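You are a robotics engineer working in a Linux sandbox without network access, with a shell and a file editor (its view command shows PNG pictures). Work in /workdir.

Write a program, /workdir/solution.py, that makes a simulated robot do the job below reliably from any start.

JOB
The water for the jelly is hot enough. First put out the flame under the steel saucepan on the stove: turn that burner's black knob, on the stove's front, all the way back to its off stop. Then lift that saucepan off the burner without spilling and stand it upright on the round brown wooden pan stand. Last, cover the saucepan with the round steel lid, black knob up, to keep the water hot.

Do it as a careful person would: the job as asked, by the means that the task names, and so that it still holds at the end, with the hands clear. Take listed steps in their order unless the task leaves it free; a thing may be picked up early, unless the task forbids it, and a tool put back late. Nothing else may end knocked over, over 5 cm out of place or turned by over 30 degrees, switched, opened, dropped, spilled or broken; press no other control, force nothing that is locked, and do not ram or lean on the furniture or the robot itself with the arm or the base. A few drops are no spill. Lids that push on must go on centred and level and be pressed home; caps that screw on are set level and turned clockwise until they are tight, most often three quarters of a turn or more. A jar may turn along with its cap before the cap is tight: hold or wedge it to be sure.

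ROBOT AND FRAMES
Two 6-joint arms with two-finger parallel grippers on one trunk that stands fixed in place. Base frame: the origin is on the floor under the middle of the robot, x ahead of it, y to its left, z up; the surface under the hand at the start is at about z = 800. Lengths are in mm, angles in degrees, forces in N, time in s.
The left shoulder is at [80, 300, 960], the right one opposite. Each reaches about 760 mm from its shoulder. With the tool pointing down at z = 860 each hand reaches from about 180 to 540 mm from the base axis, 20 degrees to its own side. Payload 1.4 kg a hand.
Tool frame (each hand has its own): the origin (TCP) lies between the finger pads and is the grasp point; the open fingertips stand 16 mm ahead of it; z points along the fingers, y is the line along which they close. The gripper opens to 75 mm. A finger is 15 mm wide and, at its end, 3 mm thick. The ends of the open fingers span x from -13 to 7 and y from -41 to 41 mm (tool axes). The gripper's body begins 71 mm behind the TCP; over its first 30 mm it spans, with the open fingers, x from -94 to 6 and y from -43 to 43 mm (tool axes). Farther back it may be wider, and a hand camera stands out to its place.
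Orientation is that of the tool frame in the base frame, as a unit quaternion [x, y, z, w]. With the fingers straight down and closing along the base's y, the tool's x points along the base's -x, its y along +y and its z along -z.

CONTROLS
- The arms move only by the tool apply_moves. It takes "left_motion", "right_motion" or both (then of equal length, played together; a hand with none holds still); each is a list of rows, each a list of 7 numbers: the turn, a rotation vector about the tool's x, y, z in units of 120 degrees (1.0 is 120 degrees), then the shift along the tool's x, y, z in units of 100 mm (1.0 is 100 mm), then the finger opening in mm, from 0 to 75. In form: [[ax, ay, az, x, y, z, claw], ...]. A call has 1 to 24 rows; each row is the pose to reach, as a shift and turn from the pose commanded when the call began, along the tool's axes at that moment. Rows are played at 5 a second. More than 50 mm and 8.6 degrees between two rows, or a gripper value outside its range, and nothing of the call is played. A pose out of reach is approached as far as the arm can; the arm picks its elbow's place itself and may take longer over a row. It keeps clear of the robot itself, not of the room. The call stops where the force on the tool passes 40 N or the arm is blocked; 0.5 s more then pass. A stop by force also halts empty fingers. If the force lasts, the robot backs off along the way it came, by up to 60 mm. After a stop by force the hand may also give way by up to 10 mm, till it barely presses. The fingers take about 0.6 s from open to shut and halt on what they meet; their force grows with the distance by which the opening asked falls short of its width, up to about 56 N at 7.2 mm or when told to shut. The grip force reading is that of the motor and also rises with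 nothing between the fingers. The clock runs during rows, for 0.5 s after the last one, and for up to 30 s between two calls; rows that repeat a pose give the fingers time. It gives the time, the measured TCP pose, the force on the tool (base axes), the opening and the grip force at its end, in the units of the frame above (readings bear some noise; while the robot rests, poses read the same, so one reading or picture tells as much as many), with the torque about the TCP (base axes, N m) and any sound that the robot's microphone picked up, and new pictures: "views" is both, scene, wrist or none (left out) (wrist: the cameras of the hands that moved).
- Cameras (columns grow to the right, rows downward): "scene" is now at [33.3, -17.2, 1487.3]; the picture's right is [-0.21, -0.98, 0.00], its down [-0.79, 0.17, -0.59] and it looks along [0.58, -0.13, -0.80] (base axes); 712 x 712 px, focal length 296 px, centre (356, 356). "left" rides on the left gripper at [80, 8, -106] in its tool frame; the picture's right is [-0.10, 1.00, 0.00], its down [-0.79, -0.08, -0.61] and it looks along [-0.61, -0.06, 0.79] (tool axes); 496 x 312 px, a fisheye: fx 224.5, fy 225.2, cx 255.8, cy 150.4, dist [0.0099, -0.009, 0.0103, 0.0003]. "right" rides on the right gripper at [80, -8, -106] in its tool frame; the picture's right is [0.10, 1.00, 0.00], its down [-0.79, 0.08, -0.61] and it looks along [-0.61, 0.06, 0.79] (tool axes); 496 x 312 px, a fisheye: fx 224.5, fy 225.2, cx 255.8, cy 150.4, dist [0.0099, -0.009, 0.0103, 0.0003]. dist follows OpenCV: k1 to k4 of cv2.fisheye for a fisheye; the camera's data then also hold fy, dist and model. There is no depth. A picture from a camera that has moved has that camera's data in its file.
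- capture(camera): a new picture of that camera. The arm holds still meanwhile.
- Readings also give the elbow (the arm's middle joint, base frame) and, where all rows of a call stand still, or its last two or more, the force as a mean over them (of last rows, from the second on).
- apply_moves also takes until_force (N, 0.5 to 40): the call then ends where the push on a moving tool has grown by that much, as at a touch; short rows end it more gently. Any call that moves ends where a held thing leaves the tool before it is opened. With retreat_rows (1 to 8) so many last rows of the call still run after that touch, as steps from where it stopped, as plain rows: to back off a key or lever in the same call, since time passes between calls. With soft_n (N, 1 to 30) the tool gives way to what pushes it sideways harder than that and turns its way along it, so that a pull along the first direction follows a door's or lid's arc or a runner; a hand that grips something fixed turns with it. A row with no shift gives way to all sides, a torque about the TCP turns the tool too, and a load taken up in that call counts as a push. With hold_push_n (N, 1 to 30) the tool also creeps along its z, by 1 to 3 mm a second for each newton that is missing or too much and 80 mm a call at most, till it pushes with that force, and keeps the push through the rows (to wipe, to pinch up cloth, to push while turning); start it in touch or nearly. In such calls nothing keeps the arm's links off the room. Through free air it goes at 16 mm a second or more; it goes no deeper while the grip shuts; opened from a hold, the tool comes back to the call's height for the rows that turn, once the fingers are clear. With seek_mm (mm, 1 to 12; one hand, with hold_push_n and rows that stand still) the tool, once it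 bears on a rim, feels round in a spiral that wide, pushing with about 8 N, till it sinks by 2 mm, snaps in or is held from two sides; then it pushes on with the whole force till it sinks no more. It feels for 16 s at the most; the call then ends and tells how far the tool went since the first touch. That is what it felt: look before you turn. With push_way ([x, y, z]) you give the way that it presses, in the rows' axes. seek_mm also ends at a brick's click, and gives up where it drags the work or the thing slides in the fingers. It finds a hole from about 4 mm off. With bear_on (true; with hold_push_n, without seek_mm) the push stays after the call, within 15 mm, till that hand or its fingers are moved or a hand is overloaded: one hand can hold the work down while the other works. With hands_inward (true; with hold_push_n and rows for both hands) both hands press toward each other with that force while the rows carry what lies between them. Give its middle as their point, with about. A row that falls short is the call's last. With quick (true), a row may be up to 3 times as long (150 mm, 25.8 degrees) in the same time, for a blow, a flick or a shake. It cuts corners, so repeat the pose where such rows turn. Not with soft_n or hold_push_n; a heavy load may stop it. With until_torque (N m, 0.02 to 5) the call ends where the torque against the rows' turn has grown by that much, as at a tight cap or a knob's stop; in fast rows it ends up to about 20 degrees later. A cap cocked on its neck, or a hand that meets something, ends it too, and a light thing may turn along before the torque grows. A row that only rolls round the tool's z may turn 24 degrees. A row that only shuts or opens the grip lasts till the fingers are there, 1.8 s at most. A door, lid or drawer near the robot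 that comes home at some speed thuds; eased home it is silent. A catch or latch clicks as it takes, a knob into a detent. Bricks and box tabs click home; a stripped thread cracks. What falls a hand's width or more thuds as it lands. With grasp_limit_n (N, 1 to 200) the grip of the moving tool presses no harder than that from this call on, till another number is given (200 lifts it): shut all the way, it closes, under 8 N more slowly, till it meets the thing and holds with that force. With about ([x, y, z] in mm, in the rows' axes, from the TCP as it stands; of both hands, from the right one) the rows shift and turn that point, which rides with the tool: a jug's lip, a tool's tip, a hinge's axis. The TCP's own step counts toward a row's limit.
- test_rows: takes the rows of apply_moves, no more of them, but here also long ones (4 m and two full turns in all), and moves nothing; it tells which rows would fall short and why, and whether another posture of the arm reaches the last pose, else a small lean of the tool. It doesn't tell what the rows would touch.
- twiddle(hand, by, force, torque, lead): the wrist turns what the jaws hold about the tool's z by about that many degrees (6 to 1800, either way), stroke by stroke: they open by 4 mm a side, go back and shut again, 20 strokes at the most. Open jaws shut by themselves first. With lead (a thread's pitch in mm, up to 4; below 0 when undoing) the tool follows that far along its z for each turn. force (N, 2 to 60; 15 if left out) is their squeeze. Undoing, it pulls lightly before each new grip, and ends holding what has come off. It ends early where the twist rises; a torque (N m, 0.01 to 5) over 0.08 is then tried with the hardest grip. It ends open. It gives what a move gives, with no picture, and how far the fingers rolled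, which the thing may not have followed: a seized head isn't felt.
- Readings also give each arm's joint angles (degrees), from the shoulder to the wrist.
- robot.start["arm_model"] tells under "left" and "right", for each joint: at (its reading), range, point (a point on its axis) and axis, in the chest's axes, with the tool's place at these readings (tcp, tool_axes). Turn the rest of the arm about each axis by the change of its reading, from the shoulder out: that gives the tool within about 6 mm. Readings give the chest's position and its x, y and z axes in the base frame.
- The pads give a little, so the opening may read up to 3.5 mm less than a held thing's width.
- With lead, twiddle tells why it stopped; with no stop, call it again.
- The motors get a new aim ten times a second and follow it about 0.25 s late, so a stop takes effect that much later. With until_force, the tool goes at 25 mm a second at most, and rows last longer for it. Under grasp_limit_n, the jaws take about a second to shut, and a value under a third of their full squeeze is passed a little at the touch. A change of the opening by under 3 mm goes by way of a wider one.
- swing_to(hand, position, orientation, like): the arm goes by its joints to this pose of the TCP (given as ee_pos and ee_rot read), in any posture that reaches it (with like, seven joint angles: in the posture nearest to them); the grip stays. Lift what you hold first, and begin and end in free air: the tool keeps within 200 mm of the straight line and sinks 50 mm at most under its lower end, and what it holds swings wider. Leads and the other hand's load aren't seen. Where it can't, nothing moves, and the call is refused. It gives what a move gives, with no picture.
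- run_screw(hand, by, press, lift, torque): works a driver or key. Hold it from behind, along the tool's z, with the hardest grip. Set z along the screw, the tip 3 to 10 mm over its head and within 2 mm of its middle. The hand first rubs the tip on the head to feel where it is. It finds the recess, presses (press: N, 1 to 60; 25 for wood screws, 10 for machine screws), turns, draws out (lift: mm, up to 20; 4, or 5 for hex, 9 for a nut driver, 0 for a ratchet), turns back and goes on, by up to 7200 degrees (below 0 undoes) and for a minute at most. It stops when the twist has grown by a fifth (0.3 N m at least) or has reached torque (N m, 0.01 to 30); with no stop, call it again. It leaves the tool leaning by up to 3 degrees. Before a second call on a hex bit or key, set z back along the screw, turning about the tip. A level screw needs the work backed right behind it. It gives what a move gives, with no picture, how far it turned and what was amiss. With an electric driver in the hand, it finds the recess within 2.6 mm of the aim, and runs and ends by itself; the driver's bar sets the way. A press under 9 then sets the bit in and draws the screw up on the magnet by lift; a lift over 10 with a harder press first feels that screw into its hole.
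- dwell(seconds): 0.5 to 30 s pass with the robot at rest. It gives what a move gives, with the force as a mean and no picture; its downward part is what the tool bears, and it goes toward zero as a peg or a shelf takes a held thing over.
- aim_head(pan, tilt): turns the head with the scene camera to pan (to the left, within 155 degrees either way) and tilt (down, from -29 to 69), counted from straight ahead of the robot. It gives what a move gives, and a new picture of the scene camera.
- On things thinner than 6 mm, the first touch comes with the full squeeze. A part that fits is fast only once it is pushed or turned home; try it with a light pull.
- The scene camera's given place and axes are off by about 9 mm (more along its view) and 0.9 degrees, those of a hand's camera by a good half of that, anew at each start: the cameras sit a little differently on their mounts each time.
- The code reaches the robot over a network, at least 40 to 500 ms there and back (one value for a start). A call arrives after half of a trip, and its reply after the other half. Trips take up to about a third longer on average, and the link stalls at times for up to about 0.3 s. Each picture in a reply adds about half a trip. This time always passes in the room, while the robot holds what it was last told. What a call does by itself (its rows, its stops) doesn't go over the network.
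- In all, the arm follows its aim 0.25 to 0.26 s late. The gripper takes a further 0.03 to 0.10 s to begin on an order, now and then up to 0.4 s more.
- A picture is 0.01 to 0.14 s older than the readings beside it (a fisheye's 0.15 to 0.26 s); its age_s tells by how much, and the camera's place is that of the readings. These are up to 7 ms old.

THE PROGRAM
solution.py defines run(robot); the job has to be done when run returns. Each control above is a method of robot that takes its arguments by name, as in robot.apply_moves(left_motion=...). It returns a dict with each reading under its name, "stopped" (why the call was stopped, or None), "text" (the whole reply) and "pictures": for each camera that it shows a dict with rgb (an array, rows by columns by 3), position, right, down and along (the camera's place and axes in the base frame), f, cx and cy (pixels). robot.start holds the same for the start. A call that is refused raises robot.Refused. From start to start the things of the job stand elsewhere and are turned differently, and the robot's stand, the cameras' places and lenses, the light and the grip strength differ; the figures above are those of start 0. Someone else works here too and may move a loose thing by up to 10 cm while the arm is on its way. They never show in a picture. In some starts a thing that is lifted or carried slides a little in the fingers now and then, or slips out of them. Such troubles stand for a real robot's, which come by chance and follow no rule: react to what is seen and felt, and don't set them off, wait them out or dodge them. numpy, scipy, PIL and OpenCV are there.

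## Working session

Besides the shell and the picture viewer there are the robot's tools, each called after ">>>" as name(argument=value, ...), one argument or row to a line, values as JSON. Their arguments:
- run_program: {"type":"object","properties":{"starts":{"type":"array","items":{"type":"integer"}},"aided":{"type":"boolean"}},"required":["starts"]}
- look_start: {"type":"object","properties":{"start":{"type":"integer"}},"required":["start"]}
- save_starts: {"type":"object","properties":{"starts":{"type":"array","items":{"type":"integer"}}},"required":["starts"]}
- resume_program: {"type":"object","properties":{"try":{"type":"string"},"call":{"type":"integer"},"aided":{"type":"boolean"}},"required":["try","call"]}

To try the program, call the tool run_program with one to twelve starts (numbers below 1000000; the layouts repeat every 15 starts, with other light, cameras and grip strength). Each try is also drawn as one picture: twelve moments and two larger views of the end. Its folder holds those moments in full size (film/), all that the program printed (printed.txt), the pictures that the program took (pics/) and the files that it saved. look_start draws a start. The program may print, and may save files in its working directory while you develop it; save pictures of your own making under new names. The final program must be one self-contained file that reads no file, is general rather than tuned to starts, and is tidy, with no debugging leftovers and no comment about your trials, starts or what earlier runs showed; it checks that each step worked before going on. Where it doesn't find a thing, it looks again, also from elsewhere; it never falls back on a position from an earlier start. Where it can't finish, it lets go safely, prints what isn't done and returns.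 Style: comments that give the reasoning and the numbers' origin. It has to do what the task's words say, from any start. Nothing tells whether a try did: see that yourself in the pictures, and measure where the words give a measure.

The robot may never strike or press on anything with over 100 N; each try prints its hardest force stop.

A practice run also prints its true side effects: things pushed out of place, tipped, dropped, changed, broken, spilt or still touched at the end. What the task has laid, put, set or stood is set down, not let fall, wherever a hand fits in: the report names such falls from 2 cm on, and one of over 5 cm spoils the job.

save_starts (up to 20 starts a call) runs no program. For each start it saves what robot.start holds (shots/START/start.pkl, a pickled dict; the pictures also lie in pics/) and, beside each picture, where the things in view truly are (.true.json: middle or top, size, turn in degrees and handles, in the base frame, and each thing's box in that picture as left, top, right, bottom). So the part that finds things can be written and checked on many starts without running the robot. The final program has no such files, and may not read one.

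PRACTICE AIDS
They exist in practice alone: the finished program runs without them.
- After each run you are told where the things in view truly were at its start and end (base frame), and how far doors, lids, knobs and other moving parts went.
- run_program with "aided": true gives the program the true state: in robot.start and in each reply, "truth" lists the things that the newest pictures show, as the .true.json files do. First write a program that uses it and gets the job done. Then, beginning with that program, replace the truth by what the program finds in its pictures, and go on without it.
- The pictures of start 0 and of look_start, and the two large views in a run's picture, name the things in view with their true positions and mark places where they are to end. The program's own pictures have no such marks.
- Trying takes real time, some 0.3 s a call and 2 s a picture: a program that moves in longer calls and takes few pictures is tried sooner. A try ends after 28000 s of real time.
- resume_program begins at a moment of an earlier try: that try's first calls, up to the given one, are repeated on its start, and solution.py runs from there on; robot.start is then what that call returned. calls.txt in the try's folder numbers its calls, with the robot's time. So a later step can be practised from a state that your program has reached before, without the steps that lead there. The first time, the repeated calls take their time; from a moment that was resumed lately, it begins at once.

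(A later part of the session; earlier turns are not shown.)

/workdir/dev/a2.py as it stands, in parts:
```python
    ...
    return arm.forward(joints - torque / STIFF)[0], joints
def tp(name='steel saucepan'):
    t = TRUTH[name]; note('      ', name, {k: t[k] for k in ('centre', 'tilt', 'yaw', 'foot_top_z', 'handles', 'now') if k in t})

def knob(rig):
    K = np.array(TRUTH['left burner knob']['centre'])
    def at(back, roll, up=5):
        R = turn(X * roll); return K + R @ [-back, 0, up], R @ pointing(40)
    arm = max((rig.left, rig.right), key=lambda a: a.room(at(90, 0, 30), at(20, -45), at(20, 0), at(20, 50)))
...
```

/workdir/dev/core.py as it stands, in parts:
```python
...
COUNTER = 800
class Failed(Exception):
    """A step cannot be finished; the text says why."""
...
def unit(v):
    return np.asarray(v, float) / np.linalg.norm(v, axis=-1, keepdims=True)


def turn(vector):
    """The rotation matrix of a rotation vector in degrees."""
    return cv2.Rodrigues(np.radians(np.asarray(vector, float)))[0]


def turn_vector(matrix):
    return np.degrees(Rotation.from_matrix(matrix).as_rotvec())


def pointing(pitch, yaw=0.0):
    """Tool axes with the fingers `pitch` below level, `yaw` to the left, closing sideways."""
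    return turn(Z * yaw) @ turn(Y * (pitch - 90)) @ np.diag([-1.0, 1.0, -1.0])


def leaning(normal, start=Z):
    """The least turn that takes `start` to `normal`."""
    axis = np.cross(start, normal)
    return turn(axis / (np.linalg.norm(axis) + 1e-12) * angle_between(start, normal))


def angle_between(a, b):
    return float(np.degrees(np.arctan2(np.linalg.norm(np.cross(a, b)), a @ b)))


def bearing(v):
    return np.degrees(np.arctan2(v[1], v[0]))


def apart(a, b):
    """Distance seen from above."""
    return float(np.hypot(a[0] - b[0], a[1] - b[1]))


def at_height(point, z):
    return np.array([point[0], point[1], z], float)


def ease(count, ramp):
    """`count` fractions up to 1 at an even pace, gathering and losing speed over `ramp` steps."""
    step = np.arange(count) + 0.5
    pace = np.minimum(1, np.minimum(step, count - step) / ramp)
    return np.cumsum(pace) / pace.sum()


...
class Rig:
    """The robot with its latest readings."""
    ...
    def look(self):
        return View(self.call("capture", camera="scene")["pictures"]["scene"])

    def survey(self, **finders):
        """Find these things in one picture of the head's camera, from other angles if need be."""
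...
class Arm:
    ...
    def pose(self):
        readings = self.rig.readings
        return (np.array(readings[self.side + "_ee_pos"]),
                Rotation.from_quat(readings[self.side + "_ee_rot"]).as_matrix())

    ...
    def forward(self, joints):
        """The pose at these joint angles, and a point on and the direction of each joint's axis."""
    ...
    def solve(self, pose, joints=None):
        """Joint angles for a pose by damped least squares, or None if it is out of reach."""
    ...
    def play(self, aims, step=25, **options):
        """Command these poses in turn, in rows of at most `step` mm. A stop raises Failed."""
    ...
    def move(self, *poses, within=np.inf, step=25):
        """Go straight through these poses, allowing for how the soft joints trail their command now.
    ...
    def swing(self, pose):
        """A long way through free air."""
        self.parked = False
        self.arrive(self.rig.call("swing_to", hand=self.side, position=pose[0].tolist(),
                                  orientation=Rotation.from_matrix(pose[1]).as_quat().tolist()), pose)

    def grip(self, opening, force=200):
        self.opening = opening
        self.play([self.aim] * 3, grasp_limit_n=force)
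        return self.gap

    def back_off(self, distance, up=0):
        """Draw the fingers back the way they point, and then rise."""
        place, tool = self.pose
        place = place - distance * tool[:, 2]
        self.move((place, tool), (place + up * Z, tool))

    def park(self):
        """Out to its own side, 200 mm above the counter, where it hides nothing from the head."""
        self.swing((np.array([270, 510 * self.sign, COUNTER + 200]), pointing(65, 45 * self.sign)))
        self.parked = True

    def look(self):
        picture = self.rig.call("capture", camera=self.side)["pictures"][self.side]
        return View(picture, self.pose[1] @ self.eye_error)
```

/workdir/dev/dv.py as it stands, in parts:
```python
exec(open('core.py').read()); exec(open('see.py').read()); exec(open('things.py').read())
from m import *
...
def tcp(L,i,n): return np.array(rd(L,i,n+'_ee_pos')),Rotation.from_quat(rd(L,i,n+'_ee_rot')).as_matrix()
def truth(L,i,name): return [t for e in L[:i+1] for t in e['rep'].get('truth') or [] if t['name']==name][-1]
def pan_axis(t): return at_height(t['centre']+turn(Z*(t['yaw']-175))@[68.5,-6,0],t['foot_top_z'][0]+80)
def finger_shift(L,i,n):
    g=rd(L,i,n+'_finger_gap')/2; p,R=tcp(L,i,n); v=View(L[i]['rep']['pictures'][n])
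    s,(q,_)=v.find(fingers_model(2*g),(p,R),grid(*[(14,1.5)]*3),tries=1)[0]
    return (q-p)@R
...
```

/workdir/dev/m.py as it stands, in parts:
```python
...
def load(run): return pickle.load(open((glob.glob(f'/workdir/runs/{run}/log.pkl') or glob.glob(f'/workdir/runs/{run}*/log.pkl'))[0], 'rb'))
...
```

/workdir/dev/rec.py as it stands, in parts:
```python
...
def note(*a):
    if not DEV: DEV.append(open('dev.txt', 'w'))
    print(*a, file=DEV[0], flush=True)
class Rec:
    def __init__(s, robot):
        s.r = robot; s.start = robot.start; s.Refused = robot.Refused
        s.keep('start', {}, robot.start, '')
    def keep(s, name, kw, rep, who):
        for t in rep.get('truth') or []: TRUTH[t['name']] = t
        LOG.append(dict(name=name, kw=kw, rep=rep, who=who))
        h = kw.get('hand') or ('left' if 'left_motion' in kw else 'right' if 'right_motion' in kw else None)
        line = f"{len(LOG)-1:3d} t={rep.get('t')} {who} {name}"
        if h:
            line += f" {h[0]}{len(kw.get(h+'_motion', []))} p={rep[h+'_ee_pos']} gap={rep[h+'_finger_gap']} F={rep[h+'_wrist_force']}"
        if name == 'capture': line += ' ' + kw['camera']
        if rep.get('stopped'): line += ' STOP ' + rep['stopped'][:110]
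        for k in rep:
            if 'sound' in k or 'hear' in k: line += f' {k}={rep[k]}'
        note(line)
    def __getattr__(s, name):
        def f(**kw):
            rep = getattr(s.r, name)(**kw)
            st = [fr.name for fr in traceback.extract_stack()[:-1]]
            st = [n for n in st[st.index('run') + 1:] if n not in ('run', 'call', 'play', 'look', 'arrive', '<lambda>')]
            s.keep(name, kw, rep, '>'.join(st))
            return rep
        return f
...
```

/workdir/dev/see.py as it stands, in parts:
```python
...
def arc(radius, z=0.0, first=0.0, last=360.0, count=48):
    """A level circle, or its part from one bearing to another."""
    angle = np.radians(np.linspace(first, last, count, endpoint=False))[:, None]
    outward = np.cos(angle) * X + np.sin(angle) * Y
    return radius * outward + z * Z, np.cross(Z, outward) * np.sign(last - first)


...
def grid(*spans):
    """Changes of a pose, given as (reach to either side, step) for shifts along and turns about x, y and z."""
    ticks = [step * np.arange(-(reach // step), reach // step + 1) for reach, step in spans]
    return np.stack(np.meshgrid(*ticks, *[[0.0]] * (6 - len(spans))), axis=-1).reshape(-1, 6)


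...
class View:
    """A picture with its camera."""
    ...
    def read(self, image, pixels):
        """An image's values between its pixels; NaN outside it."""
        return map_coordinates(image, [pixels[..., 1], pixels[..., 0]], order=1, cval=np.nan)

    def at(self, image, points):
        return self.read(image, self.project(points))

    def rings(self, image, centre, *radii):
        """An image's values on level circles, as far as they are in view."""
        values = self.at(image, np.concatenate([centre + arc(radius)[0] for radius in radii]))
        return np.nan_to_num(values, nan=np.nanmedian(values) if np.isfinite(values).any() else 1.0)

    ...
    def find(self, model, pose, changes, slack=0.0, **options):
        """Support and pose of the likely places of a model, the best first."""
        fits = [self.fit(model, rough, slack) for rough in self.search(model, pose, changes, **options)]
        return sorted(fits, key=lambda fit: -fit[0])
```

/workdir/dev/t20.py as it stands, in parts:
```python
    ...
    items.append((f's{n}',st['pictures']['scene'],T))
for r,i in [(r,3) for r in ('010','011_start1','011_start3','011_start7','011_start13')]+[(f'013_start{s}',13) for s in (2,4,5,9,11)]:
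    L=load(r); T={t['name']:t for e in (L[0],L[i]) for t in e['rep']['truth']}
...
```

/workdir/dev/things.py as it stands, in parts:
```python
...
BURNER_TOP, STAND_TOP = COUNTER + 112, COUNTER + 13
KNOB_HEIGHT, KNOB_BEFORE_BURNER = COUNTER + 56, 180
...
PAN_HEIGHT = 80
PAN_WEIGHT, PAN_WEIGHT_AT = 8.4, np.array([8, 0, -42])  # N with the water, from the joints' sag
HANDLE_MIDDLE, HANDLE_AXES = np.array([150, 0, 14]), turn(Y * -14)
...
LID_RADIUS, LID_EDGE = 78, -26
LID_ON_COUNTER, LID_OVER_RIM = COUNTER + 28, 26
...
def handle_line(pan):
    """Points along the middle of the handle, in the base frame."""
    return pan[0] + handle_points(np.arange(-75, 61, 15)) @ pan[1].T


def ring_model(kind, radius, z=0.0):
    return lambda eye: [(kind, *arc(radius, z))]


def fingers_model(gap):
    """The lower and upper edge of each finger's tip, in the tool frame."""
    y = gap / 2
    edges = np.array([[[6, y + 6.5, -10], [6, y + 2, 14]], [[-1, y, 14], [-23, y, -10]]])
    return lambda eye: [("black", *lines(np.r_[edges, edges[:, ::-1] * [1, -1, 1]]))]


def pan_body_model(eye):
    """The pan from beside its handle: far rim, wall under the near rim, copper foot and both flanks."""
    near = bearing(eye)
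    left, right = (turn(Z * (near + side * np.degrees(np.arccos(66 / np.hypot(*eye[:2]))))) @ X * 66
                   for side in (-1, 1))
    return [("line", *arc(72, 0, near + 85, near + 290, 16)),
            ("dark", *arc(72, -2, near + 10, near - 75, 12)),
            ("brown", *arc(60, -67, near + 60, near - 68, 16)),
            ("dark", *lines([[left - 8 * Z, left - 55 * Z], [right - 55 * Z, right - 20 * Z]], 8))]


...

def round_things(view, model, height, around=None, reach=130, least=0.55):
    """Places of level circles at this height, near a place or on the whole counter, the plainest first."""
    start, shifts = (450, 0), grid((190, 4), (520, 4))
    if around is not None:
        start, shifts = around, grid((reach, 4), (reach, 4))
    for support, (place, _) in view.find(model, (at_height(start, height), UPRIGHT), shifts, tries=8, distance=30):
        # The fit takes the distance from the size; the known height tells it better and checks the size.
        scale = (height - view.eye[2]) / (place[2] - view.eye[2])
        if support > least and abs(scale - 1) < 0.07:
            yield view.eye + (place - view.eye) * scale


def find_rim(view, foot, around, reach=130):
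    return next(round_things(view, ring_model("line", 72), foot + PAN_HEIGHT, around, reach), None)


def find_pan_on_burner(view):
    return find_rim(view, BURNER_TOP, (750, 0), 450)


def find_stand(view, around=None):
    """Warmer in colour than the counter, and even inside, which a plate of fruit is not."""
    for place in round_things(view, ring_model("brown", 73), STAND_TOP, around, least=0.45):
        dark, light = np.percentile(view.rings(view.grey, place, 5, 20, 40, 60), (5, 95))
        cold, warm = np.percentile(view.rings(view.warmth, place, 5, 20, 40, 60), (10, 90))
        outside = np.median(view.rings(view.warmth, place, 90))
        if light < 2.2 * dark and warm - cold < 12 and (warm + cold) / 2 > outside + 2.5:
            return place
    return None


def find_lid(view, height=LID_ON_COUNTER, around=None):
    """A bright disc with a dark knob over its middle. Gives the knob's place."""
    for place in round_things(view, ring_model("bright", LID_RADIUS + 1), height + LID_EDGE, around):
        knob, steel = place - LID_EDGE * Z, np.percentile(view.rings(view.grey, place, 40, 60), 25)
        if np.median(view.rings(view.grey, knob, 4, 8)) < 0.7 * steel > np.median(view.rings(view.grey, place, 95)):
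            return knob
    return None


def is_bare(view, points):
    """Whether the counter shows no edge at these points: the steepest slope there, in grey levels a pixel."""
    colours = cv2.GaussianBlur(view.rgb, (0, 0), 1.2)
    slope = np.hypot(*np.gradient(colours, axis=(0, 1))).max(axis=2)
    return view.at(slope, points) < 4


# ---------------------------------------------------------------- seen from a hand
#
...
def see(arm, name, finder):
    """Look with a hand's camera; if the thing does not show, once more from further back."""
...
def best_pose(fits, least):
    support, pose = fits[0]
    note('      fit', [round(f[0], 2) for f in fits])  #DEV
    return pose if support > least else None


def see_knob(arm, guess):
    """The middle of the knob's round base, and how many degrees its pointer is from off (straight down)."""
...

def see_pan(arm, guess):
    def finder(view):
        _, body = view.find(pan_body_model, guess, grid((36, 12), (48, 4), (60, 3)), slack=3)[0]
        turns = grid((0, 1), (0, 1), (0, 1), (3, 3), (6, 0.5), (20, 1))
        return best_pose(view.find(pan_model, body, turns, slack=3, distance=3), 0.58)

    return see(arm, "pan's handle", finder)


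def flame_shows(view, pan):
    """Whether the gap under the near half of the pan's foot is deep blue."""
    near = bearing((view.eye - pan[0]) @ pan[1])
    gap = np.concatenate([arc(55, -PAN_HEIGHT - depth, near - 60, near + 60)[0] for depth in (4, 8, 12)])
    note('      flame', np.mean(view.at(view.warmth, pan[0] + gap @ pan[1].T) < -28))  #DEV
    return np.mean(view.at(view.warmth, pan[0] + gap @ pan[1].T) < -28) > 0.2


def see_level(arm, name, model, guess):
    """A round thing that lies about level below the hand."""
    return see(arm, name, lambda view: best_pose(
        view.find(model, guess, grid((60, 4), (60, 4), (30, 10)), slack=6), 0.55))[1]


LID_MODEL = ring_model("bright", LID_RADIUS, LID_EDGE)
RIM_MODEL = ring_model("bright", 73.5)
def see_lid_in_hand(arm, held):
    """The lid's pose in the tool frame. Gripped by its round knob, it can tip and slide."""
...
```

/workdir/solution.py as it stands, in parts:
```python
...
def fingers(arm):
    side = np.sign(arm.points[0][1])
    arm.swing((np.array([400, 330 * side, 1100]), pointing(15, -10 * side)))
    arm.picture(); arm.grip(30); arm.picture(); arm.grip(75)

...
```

View /workdir/dev/img/a.png

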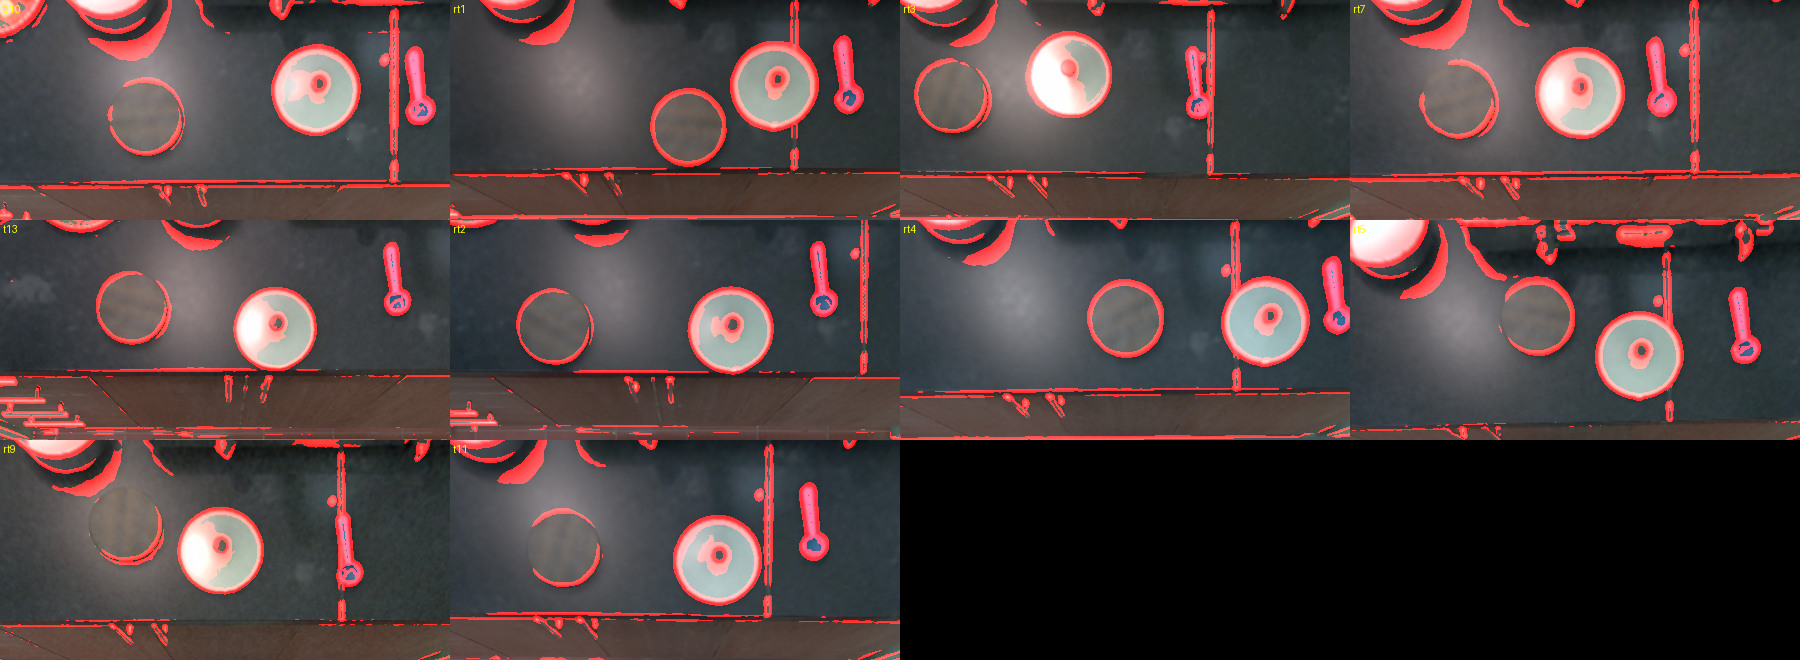

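```bash
cd /workdir/dev; python3 - <<'E'
s=open('things.py').read()
a=s.index('def round_things('); b=s.index('    for support, (place, _) in view.find(model, (at_height')
s=s[:a]+'''FRONT_OF_COUNTER = np.array([450, 0]), (190, 520)  # where the arms reach: middle and half sizes
TOP_OF_STOVE = np.array([790, 0]), (170, 520)


def near(place, reach=130):
    """An area that takes in a thing which someone has moved by up to 100 mm."""
    return place, (reach, reach)


def round_things(view, model, height, area, least=0.55):
    """Places of level circles at this height, the plainest first."""
    start, shifts = area[0], grid(*[(reach, 4) for reach in area[1]])
'''+s[b:]
s=s.replace('''def find_rim(view, foot, around, reach=130):
    return next(round_things(view, ring_model("line", 72), foot + PAN_HEIGHT, around, reach), None)


def find_pan_on_burner(view):
    return find_rim(view, BURNER_TOP, (750, 0), 450)
''','''def find_pan(view, foot=BURNER_TOP, area=TOP_OF_STOVE):
    """The rim is a bright line. Gives its middle."""
    return next(round_things(view, ring_model("line", 72), foot + PAN_HEIGHT, area), None)
''')
s=s.replace("def find_stand(view, around=None)","def find_stand(view, area=FRONT_OF_COUNTER)").replace("STAND_TOP, around, least","STAND_TOP, area, least")
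s=s.replace("height=LID_ON_COUNTER, around=None","height=LID_ON_COUNTER, area=FRONT_OF_COUNTER").replace("height + LID_EDGE, around)","height + LID_EDGE, area)")
s=s.replace('''        if np.median(view.rings(view.grey, knob, 4, 8)) < 0.7 * steel > np.median(view.rings(view.grey, place, 95)):
            return knob''','''        black = np.percentile(view.rings(view.grey, knob, 4, 8, 12), 15)  # the rest may be glare
        if max(black, np.median(view.rings(view.grey, place, 95))) < 0.7 * steel:
            return knob''')
s=s.replace("near = bearing(eye)","front = bearing(eye)").replace("(near + side","(front + side").replace("near + 85, near + 290","front + 85, front + 290").replace("near + 10, near - 75","front + 10, front - 75").replace("near + 60, near - 68","front + 60, front - 68")
s=s.replace("near = bearing((view","front = bearing((view").replace("near - 60, near + 60","front - 60, front + 60")
open('things.py','w').write(s)
E
sed -i 's/find_pan_on_burner/find_pan/' t20.py; python3 t20.py | awk '{print}' | cut -c1-90 | grep -E "None|^s13|^t13|^rt2|^rt3"
cat > job.py <<'E'


# ---------------------------------------------------------------- getting ready

def calibrate(arm):
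    """Find where the hand's camera truly sits, from its own fingers against the pale wall."""
    arm.back_off(0, up=100)
    for height, yaw in (300, -10), (360, 15):
        arm.swing((np.array([400, 330 * arm.sign, COUNTER + height]), pointing(15, yaw * arm.sign)))
        place, tool = arm.pose
        support, (seen, _) = arm.look().find(fingers_model(arm.gap), arm.pose, grid(*[(15, 1.5)] * 3), tries=1)[0]
        note('      eye', (seen - place) @ tool, round(support, 2))  #DEV
        if support > 0.6:
            arm.eye_error = (seen - place) @ tool
            break
    arm.park()


# ---------------------------------------------------------------- the knob

KNOB_ROLL = 30  # to either side; the wrist has no room for more at every place of the knob


def hand_at_knob(knob, back, roll=0.0, up=0.0):
    """Pitched by 42 degrees, the camera below the hand clears the counter and faces the knob squarely."""
    spin = turn(X * roll)
    return knob + spin @ [-back, 0, up], spin @ pointing(42)


def turn_knob(arm, knob, by):
    """One stroke toward off."""
    arm.move(hand_at_knob(knob, 55, -KNOB_ROLL), within=3)
    # The bar tapers and sheds the fingers, so they take it at its root, 19 mm before the base.
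    for back in (35, 19, 19):
        knob, _ = see_knob(arm, knob)
        arm.move(hand_at_knob(knob, back, -KNOB_ROLL), within=2)
    # 12 N turns the knob, and lets the fingers slide round it at the stop instead of forcing that.
    if arm.grip(0, 12) > 20:
        note('      knob gap', arm.gap, 'at', (arm.pose[0] - knob))  #DEV
        place, tool = arm.aim
        spins = [turn(X * roll) for roll in np.linspace(5, by, int(by / 5))]
        try:
            arm.play([(knob + spin @ (place - knob), spin @ tool) for spin in spins])
        except Failed as trouble:  # the pointer will tell what came of it
            print("While turning the knob,", trouble)
        tp('left burner knob')  #DEV
    arm.grip(75)
    arm.move(hand_at_knob(knob, 55, by - KNOB_ROLL), hand_at_knob(knob, 55, 0, 10))


def put_out_flame(rig):
    _, pan = rig.survey(pan=find_pan)
    knob = at_height(pan - KNOB_BEFORE_BURNER * X, KNOB_HEIGHT)
    arm = max(rig.arms, key=lambda arm: arm.room(hand_at_knob(knob, 90, 0, 25), hand_at_knob(knob, 10, -KNOB_ROLL),
                                                 hand_at_knob(knob, 10), hand_at_knob(knob, 10, KNOB_ROLL)))
    arm.swing(hand_at_knob(knob, 160, 0, 110))
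    arm.move(hand_at_knob(knob, 105, 0, 35))
    knob, angle = see_knob(arm, knob)
    before = None
    for _ in range(6):
        # 25 degrees more than is left, as the wrist gives way and the pointer is read within about 5.
        by = min(2 * KNOB_ROLL, max(angle or 0, 0) + 25) if angle is not None else 2 * KNOB_ROLL
        turn_knob(arm, knob, by)
        before, (knob, angle) = angle, see_knob(arm, knob)
        if None not in (before, angle) and before + 15 <= by and (angle <= 4 or before - 2 <= angle <= 10):
            break
    else:
        raise Failed("the knob does not come to its off stop")
    arm.move(hand_at_knob(knob, 160, 0, 110))
    arm.park()


# ---------------------------------------------------------------- the pan

# N m a degree. The three wrist joints are soft, and they yield a little more than they read.
STIFFNESS = np.radians([80, 80, 80, 9, 9, 9])


def hand_at_handle(pan, back=0.0):
    """From behind, one finger above the handle and one below, so that their length bears the pan's leverage."""
    tool = pan[1] @ HANDLE_AXES @ np.c_[-Y, Z, -X]
    # 10 mm short of the middle leaves 18 between the handle's end and the gripper's body.
    return pan[0] + pan[1] @ HANDLE_MIDDLE + tool @ [8, 0, -10 - back], tool


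class HeldPan:
    """The pan in the hand. A state is (x, y and z of its rim, its turn since the grip, the share of it borne)."""

    def __init__(self, arm, pan, hand):
        self.arm, self.pan, self.hand = arm, pan, hand
        self.state = np.r_[pan[0], 0, 0]

    def pan_at(self, state):
        return state[:3], turn(Z * state[3]) @ self.pan[1]

    def hand_at(self, state):
        spin = turn(Z * state[3])
        return state[:3] + spin @ (self.hand[0] - self.pan[0]), spin @ self.hand[1]

    def levers(self, state, joints):
        """The lever of the pan's weight about each joint, in mm."""
        _, points, axes = self.arm.forward(joints)
        place, tilt = self.pan_at(state)
        return (np.cross(place + tilt @ PAN_WEIGHT_AT - points, -Z) * axes).sum(axis=1)

    def resting_state(self, place):
        """The turn with which the wrist bears the pan most easily at a place.

        With a lever of about 300 mm it sags so far that the robot takes the arm for blocked.
        """
        options, joints = [], self.arm.solve(self.hand)
        for turned in range(-30, 131, 3):
            state = np.r_[place, turned, 1]
            solved = self.arm.solve(self.hand_at(state), joints)
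            if solved is not None:
                joints = solved
                room = min((joints - self.arm.low).min(), (self.arm.high - joints).min())
                options.append((abs(self.levers(state, joints)[3:]).max() + 8 * max(0, 10 - room), turned))
        if not options:
            raise Failed("the stand is out of reach with the pan")
        note('      resting', place, min(options))  #DEV
        return np.r_[place, min(options)[1], 1]

    def carry(self, *legs):
        """Through (state, rows) in one go, commanding each joint as much too far as the weight bends it back."""
        aims, joints = [], self.arm.joints
        for goal, rows in legs:
            # Three rows to gather and lose speed keep the water calm.
            for share in ease(rows, 3 if rows > 6 else 1):
                state = self.state + (goal - self.state) * share
                solved = self.arm.solve(self.hand_at(state), joints)
                joints = joints if solved is None else solved
                torques = PAN_WEIGHT * state[4] * self.levers(state, joints) / 1000
                aims.append(self.arm.forward(joints - torques / STIFFNESS)[0])
            self.state = goal
        self.arm.play(aims, step=49.9)
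        note('      state', self.state); tp()  #DEV

    def set_down(self, place):
        """Lower the pan and hand its weight over gradually, so that the hand does not spring up when it opens."""
        there = np.r_[place, self.state[3], 1]
        self.carry((there, 10), (there * [1, 1, 1, 1, 0], 10))


def take_pan(arm, pan):
    """Feel the way onto the handle by sight. Returns the pan in the hand."""
    arm.opening = 70
    arm.swing(hand_at_handle(pan, 150))
    view, pan = see_pan(arm, pan)
    if flame_shows(view, pan):
        raise StillBurning("the flame still burns")
    # The fingertips reach the handle's end at 70 mm.
    for back in (95, 45, 0):
        arm.move(hand_at_handle(pan, back), within=4)
        _, pan = see_pan(arm, pan)
        note('      pan in tool', (pan[0] + pan[1] @ HANDLE_MIDDLE - arm.pose[0]) @ arm.pose[1], turn_vector(pan[1]))  #DEV
    arm.move(hand_at_handle(pan), within=3)
    if not 10 < arm.grip(0) < 18:  # the handle is 14 mm thick
        raise Failed("the fingers have missed the handle")
    _, pan = see_pan(arm, pan)
    note('      pan in tool', (pan[0] + pan[1] @ HANDLE_MIDDLE - arm.pose[0]) @ arm.pose[1], turn_vector(pan[1])); tp()  #DEV
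    return HeldPan(arm, pan, arm.pose)


class StillBurning(Failed):
    pass


def carry_pan(rig, held, start, stand):
    """From `start` onto the stand, both as the head sees them. Returns where the head then sees rim and stand."""
    # The head's view and the hand's readings differ by a shift, which each look brings up to date.
    shift = held.state[:3] - start
    taken = held.state + [0, 0, 0, 0, 1]
    lifted = taken + [0, 0, 60, 0, 0]
    # The first halt is high and short of the stand, so that the head sees both. The swing there must
    # follow the lift at once, as the wrist cannot bear the pan at rest over the burner.
    halt = held.resting_state(at_height(stand + shift + 50 * unit(at_height(start - stand, 0)), lifted[2]))
    held.carry((taken, 3), (lifted, 3), (halt, 17))
    try:
        _, stand = rig.survey(stand=lambda view: find_stand(view, near(stand)))
        goal = at_height(stand, STAND_TOP + PAN_HEIGHT)
        hover = held.resting_state(goal + shift + 45 * Z)
    except Failed:
        held.carry((lifted, 17), (taken, 3), (taken * [1, 1, 1, 1, 0], 3))
        raise
    held.carry((hover, 14))
    for last in (False, False, True):
        rim = find_pan(rig.look(), STAND_TOP + 45, near(goal, 60))
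        note('      rim at hover', None if rim is None else rim - goal)  #DEV
        if rim is not None:
            shift[:2] = (held.state[:3] - rim)[:2]
        held.set_down(goal + shift)
        rim = find_pan(rig.look(), STAND_TOP, near(goal, 60))
        note('      rim down', None if rim is None else rim - goal)  #DEV
        # The stand is 12 mm wider all round than the pan's foot.
        if rim is None or apart(rim, goal) < 12 or last:
            return goal
        shift[:2] = (held.state[:3] - rim)[:2]
        borne = held.state + [0, 0, 0, 0, 1]
        held.carry((borne, 5), (np.r_[goal + shift + 45 * Z, borne[3:]], 10))


def move_pan(rig, pan=None):
    """Onto the stand, from the burner or from `pan`, its pose on the counter. Returns its pose on the stand."""
    arm = rig.right  # the handle then swings to the right, away from the things on the counter
    if pan is None:
        view, rim, stand = rig.survey(pan=find_pan, stand=find_stand)
        pan = rim, turn(Z * 180)  # the handle points to the cook
        plan = HeldPan(arm, pan, hand_at_handle(pan))
        if clear_lid_away(rig, view, pan, plan.pan_at(plan.resting_state(at_height(stand, STAND_TOP + PAN_HEIGHT)))):
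            view, rim, stand = rig.survey(pan=find_pan, stand=find_stand)
    held = take_pan(arm, pan)
    goal = carry_pan(rig, held, rim, stand)
    arm.grip(70)
    tp()  #DEV
    arm.back_off(90, up=80)
    arm.park()
    _, rim = rig.survey(pan=lambda view: find_pan(view, STAND_TOP, near(goal)))
    note('      rim at end', rim - goal); tp(); tp('wooden pan stand')  #DEV
    if apart(rim, goal) > 25:
        raise Failed("the pan does not stand in the middle of its stand")
    return rim, turn(Z * bearing(held.pan_at(held.state)[1][:, 0]))


# ---------------------------------------------------------------- the lid

# Balls that take in the hand (x, y, z and radius in the tool frame): fingers, body, wrist and camera.
HAND = np.array([[-10, 0, -25, 40], [-20, 0, -86, 50], [-62, 0, -86, 50], [0, 0, -150, 50], [0, 0, -220, 50],
                 [40, 0, -106, 20], [80, 0, -106, 28]])
LID_IN_HAND = np.array([-2, 0, 6])  # the knob's head so near the fingertips keeps them 4 mm off the steel
LID_OPENING = 60
LID_CARRIED = STAND_TOP + 115 + 35 - LID_EDGE  # its edge 35 mm above the tip of the pan's handle


def hand_at_lid(knob, tool, back=0.0):
    return knob - tool @ (LID_IN_HAND + back * Z), tool


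def clearance(hand, points):
    """The gap between the hand and a handle of 15 mm half width."""
    balls = hand[0] + HAND[:, :3] @ hand[1].T
    return (np.linalg.norm(balls[:, None] - points, axis=2) - HAND[:, 3:]).min() - 15


def plan_hand(rig, handle, *ways):
    """The arm, and its tool axes for each way (a list of the knob's places), to keep best off limits and handle.

    The pitch is the same for all ways, so that the lid stays level. Returns a rating first:
    over 0, the hand keeps 10 mm off the handle and has joints to spare.
    """
    def rate(arm, pitch, yaw, way):
        outward = unit(at_height(way[0] - arm.points[0], 0))
        tool = pointing(pitch, bearing(outward) + yaw)
        poses = [hand_at_lid(way[0], tool, back) for back in (100, 50)] + [hand_at_lid(knob, tool) for knob in way]
        gap = min(clearance(pose, handle) for pose in poses)
        # 25 mm further out, as the head's places are that uncertain.
        room = arm.room(*[(place + 25 * outward, tool) for place, _ in poses[2:]]) if gap > 0 else -1
        return min(room, gap - 10, 20) - abs(yaw) / 10, tool

    plans = []
    for arm in rig.arms:
        for pitch in range(40, 76, 5):
            best = [max((rate(arm, pitch, yaw, way) for yaw in (0, -20, 20)), key=lambda rated: rated[0])
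                    for way in ways]
            # The steeper the hand, the further the camera below it stays from the counter.
            plans.append((min(rating for rating, _ in best) + min(0, pitch - 55) / 2, arm, *[tool for _, tool in best]))
    plan = max(plans, key=lambda plan: plan[0])
    note('      plan', round(plan[0]), plan[1].side, [(round(angle_between(t[:, 2], Z) - 90), round(bearing(t[:, 2]))) for t in plan[2:]])  #DEV
    return plan


def way_up(lid, handle):
    """The knob's way from the counter to carrying height, first out from under the handle."""
    closest = min(handle, key=lambda point: apart(point, lid))
    out = lid + unit(at_height(lid - closest, 0)) * max(0, LID_RADIUS + 55 - apart(closest, lid))
    return [lid, lid + 30 * Z, out + 30 * Z, at_height(out, LID_CARRIED)]


def way_down(rim):
    return [rim + LID_OVER_RIM * Z, at_height(rim, LID_CARRIED)]


def take_lid(arm, knob, tool):
    """Grip the lid's knob by sight. Returns the lid's pose as it lay, and in the tool frame."""
    arm.opening = LID_OPENING
    arm.swing(hand_at_lid(knob + 15 * Z, tool, 100))
    lid = knob, UPRIGHT
    for back in (45, 15, 0):
        lid = see_level(arm, "lid", LID_MODEL, lid)
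        arm.move(hand_at_lid(lid[0], tool, back), within=2)
    lid = see_level(arm, "lid", LID_MODEL, lid)
    note('      lid in tool', (lid[0] - arm.pose[0]) @ arm.pose[1], lid[1][:, 2] * 57); tp('saucepan lid')  #DEV
    if np.linalg.norm(hand_at_lid(lid[0], tool)[0] - arm.pose[0]) > 3:
        arm.move(hand_at_lid(lid[0], tool), within=2)
    if not 24 < arm.grip(0, 30) < 34:  # the head is 30 mm wide
        raise Failed("the fingers have missed the lid's knob")
    place, tool = arm.pose
    return lid, ((lid[0] - place) @ tool, tool.T @ lid[1])


def lay_lid(arm, held, seat, tool):
    """From above onto `seat`, a pose for the lid, however it has come to sit in the fingers."""
    for up in (30, 10, -3):  # 3 mm too far, so that it surely rests before the fingers open
        if up > 0:
            held = see_lid_in_hand(arm, held)
            note('      held', held[0], angle_between(held[1][:, 2], tool.T @ Z)); tp('saucepan lid')  #DEV
        level = leaning(seat[1][:, 2], tool @ held[1][:, 2]) @ tool
        arm.move((seat[0] + up * Z - level @ held[0], level), within=1.5 if up > 0 else np.inf, step=12)
    tp('saucepan lid')  #DEV
    arm.grip(LID_OPENING)
    tp('saucepan lid')  #DEV
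    arm.back_off(60, up=50)
    arm.park()


def clear_lid_away(rig, view, pan, pan_to_be):
    """If the pan's handle would bar the way to the lid, first lay the lid on a bare spot nearby."""
    lid, handle = find_lid(view), handle_line(pan_to_be)
    if lid is None or min(apart(point, lid) for point in handle) > 100:
        return False
    steps = sorted(grid((240, 15), (240, 15))[:, :3], key=np.linalg.norm)
    disc = np.concatenate([arc(radius)[0] for radius in range(10, LID_RADIUS + 16, 5)])
    bare = bare_counter(view)
    for step in steps:
        spot = lid + step
        # Not deeper, where the dark stove shows no edge against the dark counter.
        if step[0] > 0 or min(apart(point, spot) for point in handle) < 130 or apart(pan_to_be[0], spot) < 190:
            continue
        swept = np.concatenate([at_height(lid + step * share, COUNTER) + disc for share in (0.5, 1)])
        if not bare(swept[np.linalg.norm((swept - lid)[:, :2], axis=1) > LID_RADIUS + 16]).all():
            continue
        rating, arm, tool, tool_there = plan_hand(rig, handle_line(pan), [lid, lid + 35 * Z], [spot, spot + 35 * Z])
        if rating > 0 and plan_hand(rig, handle, way_up(spot, handle), way_down(pan_to_be[0]))[0] > 0:
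            note('      aside', step)  #DEV
            seen, held = take_lid(arm, lid, tool)
            arm.move(hand_at_lid(seen[0] + 35 * Z, tool), hand_at_lid(seen[0] + step + 35 * Z, tool_there))
            lay_lid(arm, held, (seen[0] + step, seen[1]), tool_there)
            return True
    return False


def cover_pan(rig, pan):
    _, rim, lid = rig.survey(pan=lambda view: find_pan(view, STAND_TOP, near(pan[0])), lid=find_lid)
    handle = handle_line((rim, pan[1]))
    way = way_up(lid, handle)
    _, arm, tool, tool_there = plan_hand(rig, handle, way, way_down(rim))
    # The lid will hide the pan from the hand, so the empty hand first goes to see where the lid belongs.
    seat = rim, UPRIGHT
    arm.opening = LID_OPENING
    arm.swing(hand_at_lid(rim + (LID_OVER_RIM + 30) * Z, tool_there, 80))
    for up in (45, 10, None):
        seat = see_level(arm, "pan's rim", RIM_MODEL, seat)
        note('      seat', seat[0], seat[1][:, 2] * 57)  #DEV
        if up is not None:
            arm.move(hand_at_lid(seat[0] + (LID_OVER_RIM + up) * Z, tool_there), within=3)
    seat = seat[0] + LID_OVER_RIM * seat[1][:, 2], seat[1]
    arm.back_off(40, up=60)
    seen, held = take_lid(arm, lid, tool)
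    arm.move(*[hand_at_lid(knob + seen[0] - lid, tool) for knob in way[1:]])
    held = see_lid_in_hand(arm, held)
    arm.move(hand_at_lid(seat[0] + (LID_CARRIED - LID_OVER_RIM - rim[2]) * Z, tool_there))
    lay_lid(arm, held, seat, tool_there)
    _, lid = rig.survey(lid=lambda view: find_lid(view, rim[2] + LID_OVER_RIM, near(rim)))
    note('      lid at end', lid - rim); tp('saucepan lid'); tp()  #DEV


def run(robot):
    rig = Rig(robot)
    for arm in rig.arms:
        calibrate(arm)
    put_out_flame(rig)
    pan = move_pan(rig)
    cover_pan(rig, pan)
E
python3 - <<'E'
s=open('things.py').read()
a=s.index('def is_bare('); b=s.index('# ---------------------------------------------------------------- seen from a hand')
s=s[:a]+'''def bare_counter(view):
    """A test of points on the counter: grain and glare change by less than 4 grey levels a pixel, edges by more."""
    colours = cv2.GaussianBlur(view.rgb, (0, 0), 1.2)
    slope = np.hypot(*np.gradient(colours, axis=(0, 1))).max(axis=2)
    return lambda points: view.at(slope, points) < 4


'''+s[b:]
open('things.py','w').write(s)
s=open('rec.py').read()
s=s.replace("class Rec:","""def tp(name='steel saucepan'):
    t = TRUTH.get(name)
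    if not t: return
    if name == 'steel saucepan':
        h = np.array(t['handles'][0]); note('       TRUE pan axis', (h - turn(Z * (t['yaw'] + 2.3)) @ X * 150)[:2], 'handle', h, 'tilt', t['tilt'], 'yaw', t['yaw'], 'z', t['foot_top_z'])
    else: note('       TRUE', name, *[t[k] for k in ('centre', 'tilt', 'foot_top_z', 'now') if k in t])
class Rec:""")
open('rec.py','w').write(s)
E
cat > build.sh <<'E'
cd /workdir/dev; cat core.py see.py things.py job.py rec.py > ../solution.py; python3 -m pyflakes ../solution.py 2>/dev/null; python3 -c "import ast;ast.parse(open('../solution.py').read())"
E
sh build.sh
cat > t21.py <<'E'
exec(open('dv.py').read()); exec(open('job.py').read())
import json
TRUTH={}; note=lambda *a:print(*a,end=' ')
class R0:
    def __init__(s,st): s.start=st
for n in range(15):
    st=pickle.load(open(f'../shots/{n}/start.pkl','rb')); rig=Rig(R0(st)); t0=time.time()
    T={t['name']:t for f in ('scene','left','right') for t in json.load(open(f'../shots/{n}/pics/000_{f}.true.json'))['things']}
    lid=at_height(T['saucepan lid']['centre'],828); S=at_height(T['wooden pan stand']['centre'],893); pan=pan_axis(T['steel saucepan']),turn(Z*177.3)
    knob=np.array(T['left burner knob']['centre'])+7*X
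    print(n,'knob',[round(arm.room(hand_at_knob(knob, 90, 0, 25), hand_at_knob(knob, 10, -KNOB_ROLL),hand_at_knob(knob, 10), hand_at_knob(knob, 10, KNOB_ROLL))) for arm in rig.arms],end=' ')
    plan=HeldPan(rig.right,pan,hand_at_handle(pan)); tobe=plan.pan_at(plan.resting_state(S)); h=handle_line(tobe)
    plan.resting_state(at_height(S+50*unit(at_height(pan[0]-S,0)),1052))
    print('d',round(min(apart(p,lid) for p in h)),end=''); plan_hand(rig,h,way_up(lid,h),way_down(S)); print(f'{time.time()-t0:.1f}s')
E
python3 t21.py | sed 's/np.float64//g; s/      //g'
```

```text
s3  | None | [-0.  6.] | [-16.   4.] 0.9s
s13  | [ -6. -16.] 1.4 5 8 | [ 1. -8.] | None 0.9s
rt3  | [ 3. -5.] 1.4 4 8 | [5. 2.] | [-8.  1.] 0.9s
t13  | [ -7. -16.] 1.3 5 9 | [ 1. -7.] | [-21.   3.] 1.1s
rt2  | [-5.  1.] 1.3 6 9 | [-1.  1.] | [-0.  1.] 0.9s
0 knob [-1, 45] resting [392. 156. 893.] ((160.08494666712727), 90) resting [ 433.2  127.7 1052. ] ((163.09136879380253), 84) d 137plan 18 right [(50, 18), (50, 54)] 0.7s
1 knob [30, 21] resting [348. -16. 893.] ((213.75087336261817), 69) resting [ 398.   -14.1 1052. ] ((166.0805770365213), 66) d 143plan 18 right [(55, 37), (55, 45)] 0.7s
2 knob [-1, 50] resting [405. 237. 893.] ((165.776797299055), 96) resting [ 441.4  202.7 1052. ] ((161.4987325977483), 93) d 141plan 20 left [(55, -50), (55, -10)] 0.8s
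3 knob [42, -1] resting [418. 345. 893.] ((157.60981473352098), 105) resting [ 456.1  312.6 1052. ] ((170.240831544159), 99) d 34plan -20 right [(40, 65), (40, 61)] 0.7s
4 knob [30, 21] resting [406.  -8. 893.] ((157.9437897400485), 66) resting [ 456.    -6.9 1052. ] ((161.99453381483076), 66) d 126plan 20 right [(55, 3), (55, 40)] 0.7s
5 knob [40, -1] resting [424.  79. 893.] ((165.1509805637892), 78) resting [ 473.8   74.1 1052. ] ((161.75663465083204), 78) d 25plan -27 right [(40, 12), (40, 46)] 0.6s
6 knob [-1, 52] resting [368. 200. 893.] ((160.88654439175258), 96) resting [ 403.2  164.5 1052. ] ((157.6535209876637), 90) d 130plan 15 right [(45, 25), (45, 58)] 0.7s
7 knob [30, 21] resting [409. 231. 893.] ((160.53807753241912), 96) resting [ 451.   203.8 1052. ] ((163.34315976762093), 93) d 27plan -27 right [(40, 59), (40, 57)] 0.6s
8 knob [29, 22] resting [360.  78. 893.] ((159.95182023088074), 81) resting [ 409.1   68.6 1052. ] ((157.75738382557356), 78) d 116plan 18 right [(55, 40), (55, 52)] 0.7s
9 knob [30, 21] resting [456. 198. 893.] ((166.54869177257342), 90) resting [ 498.1  171.1 1052. ] ((158.79141436417518), 87) d 43plan -9 left [(40, -20), (40, -14)] 0.6s
10 knob [30, 22] resting [349. 198. 893.] ((159.25718653196324), 96) resting [ 394.2  176.5 1052. ] ((165.85227930976495), 93) d 146plan 15 right [(45, 25), (45, 60)] 0.7s
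11 knob [42, -1] resting [392. 219. 893.] ((158.19565102721876), 96) resting [ 437.6  198.4 1052. ] ((163.42095559947717), 93) d 94plan 17 left [(55, -30), (55, -14)] 0.8s
12 knob [29, 22] resting [383. 130. 893.] ((158.13698350170162), 87) resting [ 430.3  113.9 1052. ] ((162.57685992755162), 84) d 144plan 20 right [(55, 17), (55, 53)] 0.7s
13 knob [-1, 57] resting [444. 198. 893.] ((165.4681533802445), 93) resting [ 475.9  159.5 1052. ] ((158.67466989391178), 87) d 93plan 17 left [(55, -29), (55, -15)] 0.9s
14 knob [29, 22] resting [441.  97. 893.] ((158.2516293976567), 81) resting [ 488.9   82.7 1052. ] ((157.76398816131336), 78) d 174plan 18 right [(55, 3), (55, 46)] 0.8s
```

```bash
cd /workdir/dev; cat > t22.py <<'E'
exec(open('dv.py').read())
TRUTH={}; note=lambda *a:print(*a,end=' ')
class A:
    side='right'
    def __init__(s,v): s.v=v
    def look(s): return s.v
    def back_off(s,d): pass
def go(name,v,P,t):
    print(name,end='')
    try:
        _,f=see_pan(A(v),P); flame_shows(v,f); g=f[0]+f[1]@HANDLE_MIDDLE
        print(turn_vector(f[1]@P[1].T),g-(P[0]+P[1]@HANDLE_MIDDLE),(g-t[0])@t[1])
    except Failed as e: print(e)
for s in (2,4,9):
    L=load(f'013_start{s}'); sh=finger_shift(L,8,'right')
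    for i,e in enumerate(L):
        if e['who']=='pan' and e['name']=='capture':
            t=tcp(L,i,'right'); go(f'{s}:{i}',View(e['rep']['pictures']['right'],t[1]@sh),(pan_axis(truth(L,i,'steel saucepan'))+[15,-20,0],turn(Z*180)),t)
for r in ('011_start7','011_start13'):
    L=load(r)
    for i,e in enumerate(L):
        if e['who']=='pan' and e['name']=='capture' and e['kw']['camera']=='right':
            T=truth(L,i,'steel saucepan'); go(f'{r}:{i}',View(e['rep']['pictures']['right']),(pan_axis(T),turn(Z*(T['yaw']+2.3))),tcp(L,i,'right'))
st=pickle.load(open('../shots/13/start.pkl','rb')); v=View(st['pictures']['scene'])
print([(round(s,2),p[0]) for s,p in v.find(ring_model('line',72),(np.array([790,0,992.]),UPRIGHT),grid((170,4),(520,4)),tries=3)])
E
python3 t22.py | sed 's/      / /g'; sh build.sh; wc -l ../solution.py
```

```text
2:15 fit [0.78, 0.77, 0.76]  flame 1.0 [-2.8  3.4 -1.6] [ -6.   19.7 -23. ] [-15.  -27.  174.4]
2:17 fit [0.83, 0.83, 0.7]  flame 0.9930555555555556 [-2.5  3.3 -1.8] [ -7.7  21.5 -19. ] [-12.8 -13.5 123.8]
2:19 fit [0.83, 0.83, 0.7]  flame 1.0 [-2.1  3.4 -1.9] [ -8.3  22.5 -16.4] [-11.2 -11.6  73.7]
2:22 fit [0.79, 0.78, 0.71]  flame 0.9861111111111112 [-1.4  3.2 -3. ] [-11.6  27.9 -12.9] [ -7.2 -11.9  15.2]
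4:15 fit [0.8, 0.8, 0.7]  flame 1.0 [ 2.4  1.3 -1.3] [-15.3  25.4  -2.7] [-10.   -8.5 160.8]
4:17 fit [0.82, 0.81, 0.68]  flame 0.9930555555555556 [ 2.7  1.1 -1.8] [-16.6  24.   -1.5] [ -8.   -1.2 111.2]
4:19 fit [0.8, 0.75, 0.65]  flame 0.9722222222222222 [ 3.2  0.8 -2.1] [-17.4  24.7   0.9] [-8.8  0.8 59.5]
4:22 fit [0.76, 0.76, 0.73]  flame 0.9722222222222222 [ 3.   0.7 -2.8] [-18.   25.1   1.2] [-10.5   1.9   6.5]
9:15 fit [0.79, 0.78, 0.69]  flame 1.0 [ 2.5 -1.9 -2.2] [-30.8  30.6  22. ] [ -5.5  12.4 140.3]
9:17 fit [0.79, 0.78, 0.77]  flame 0.9861111111111112 [ 2.6 -1.9 -2.3] [-28.7  28.1  20.6] [-5.8 16.8 94.5]
9:19 fit [0.78, 0.77, 0.77]  flame 0.9722222222222222 [ 2.8 -2.3 -2.6] [-30.5  29.4  21. ] [-5.1 14.5 42.9]
9:22 fit [0.8, 0.8, 0.72]  flame 0.9583333333333334 [4.7 0.1 4.4] [-25.3   7.3  21. ] [-28.8  19.6  -4.7]
011_start7:27 fit [0.78, 0.77, 0.77]  flame 0.0 [4.2 0.  1.1] [-11.4   4.5   8.4] [ -5.7  -0.4 138.1]
011_start7:30 fit [0.79, 0.78, 0.78]  flame 0.0 [ 4.6 -0.3  1. ] [-9.6  0.9  9.7] [-7.5  8.2 83.1]
011_start7:33 fit [0.78, 0.77, 0.73]  flame 0.0 [ 4.3 -1.1  0.2] [-11.8   3.1  11.4] [-6.5  8.5 34.9]
011_start7:37 fit [0.76, 0.75, 0.69]  flame 0.0 [ 4.7 -1.3 -0.5] [-11.7   4.4  10.2] [-5.1  8.  -5.1]
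011_start7:39 fit [0.65, 0.62, 0.44]  flame 0.0 [ 1.2 -2.2 -7.3] [-17.7  24.2  11.9] [ 14.    0.2 -11.8]
011_start7:47 fit [0.82, 0.81, 0.76]  flame 0.0 [ 0.9  2.9 -0.5] [-10.8 -13.   10.2] [-8.4 -0.7 -2. ]
011_start7:49 fit [0.73, 0.64, 0.62]  flame 0.0 [0.9 2.5 0.5] [ -4.3 -15.9  12.5] [-14.8   8.   81.5]
011_start13:27 fit [0.79, 0.79, 0.79]  flame 0.0 [ 1.7 -1.8  0.5] [-13.7   0.8  17.1] [-11.2  17.8 130.3]
011_start13:30 fit [0.78, 0.77, 0.63]  flame 0.0 [ 1.6 -1.8  0.5] [-12.4   2.3  15.4] [-6.7 13.2 78.4]
011_start13:33 fit [0.79, 0.78, 0.57]  flame 0.0 [ 2.  -1.9  0. ] [-14.2   3.4  13.5] [-5.9 11.4 31.8]
011_start13:37 fit [0.79, 0.79, 0.79]  flame 0.0 [ 2.1 -2.1 -0.7] [-14.9   5.6  12.9] [-2.6 10.5 -8.7]
011_start13:39 fit [0.77, 0.67, 0.58]  flame 0.0 [ 2.  -2.5 -3.5] [-13.3  12.5  13.1] [ 4.5  1.4 -6.8]
011_start13:48 fit [0.77, 0.77, 0.75]  flame 0.0 [ 0.9  0.4 -0.8] [-11.8  -7.4   9.9] [-4.1 -2.3 -7.1]
011_start13:50 fit [0.69, 0.69, 0.61]  flame 0.0 [ 0.3 -0.4  0.3] [-6.1 -9.7  9.2] [-10.9   2.6  78.8]
[(0.35, array([690.7, 172.9, 985.2])), (0.33, array([ 643.7, -208. ,  990.4])), (0.23, array([ 695.7,  465.2, 1000.2]))]
990 ../solution.py
```

```bash
cd /workdir/dev; python3 - <<'E'
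s=open('things.py').read()
s=s.replace("def see_pan(arm, guess):","def see_pan(arm, guess, turned=3):\n    \"\"\"First the body, then the handle, which may be `turned` by so many degrees from the guess.\"\"\"")
s=s.replace('''        turns = grid((0, 1), (0, 1), (0, 1), (3, 3), (6, 0.5), (20, 1))
        return best_pose(view.find(pan_model, body, turns, slack=3, distance=3), 0.58)''','''        body = body[0], leaning(body[1][:, 2], guess[1][:, 2]) @ guess[1]
        turns = grid((0, 1), (0, 1), (0, 1), (3, 3), (6, 0.5), (turned, 1))
        return best_pose(view.find(pan_model, body, turns, slack=3, distance=3), 0.58)''')
open('things.py','w').write(s)
s=open('job.py').read()
s=s.replace("view, pan = see_pan(arm, pan)\n    if flame","view, pan = see_pan(arm, pan, turned=20)\n    if flame")
s=s.replace('''    _, pan = see_pan(arm, pan)
    note('      pan in tool', (pan[0] + pan[1] @ HANDLE_MIDDLE - arm.pose[0]) @ arm.pose[1], turn_vector(pan[1])); tp()  #DEV
    return''','''    note('      pan in tool', (pan[0] + pan[1] @ HANDLE_MIDDLE - arm.pose[0]) @ arm.pose[1]); tp()  #DEV
    return''')
s=s.replace("turn_vector(pan[1]))  #DEV","turn_vector(pan[1] @ turn(Z * 180)))  #DEV")
open('job.py','w').write(s)
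E
sh build.sh
```

```text
(no output)
```

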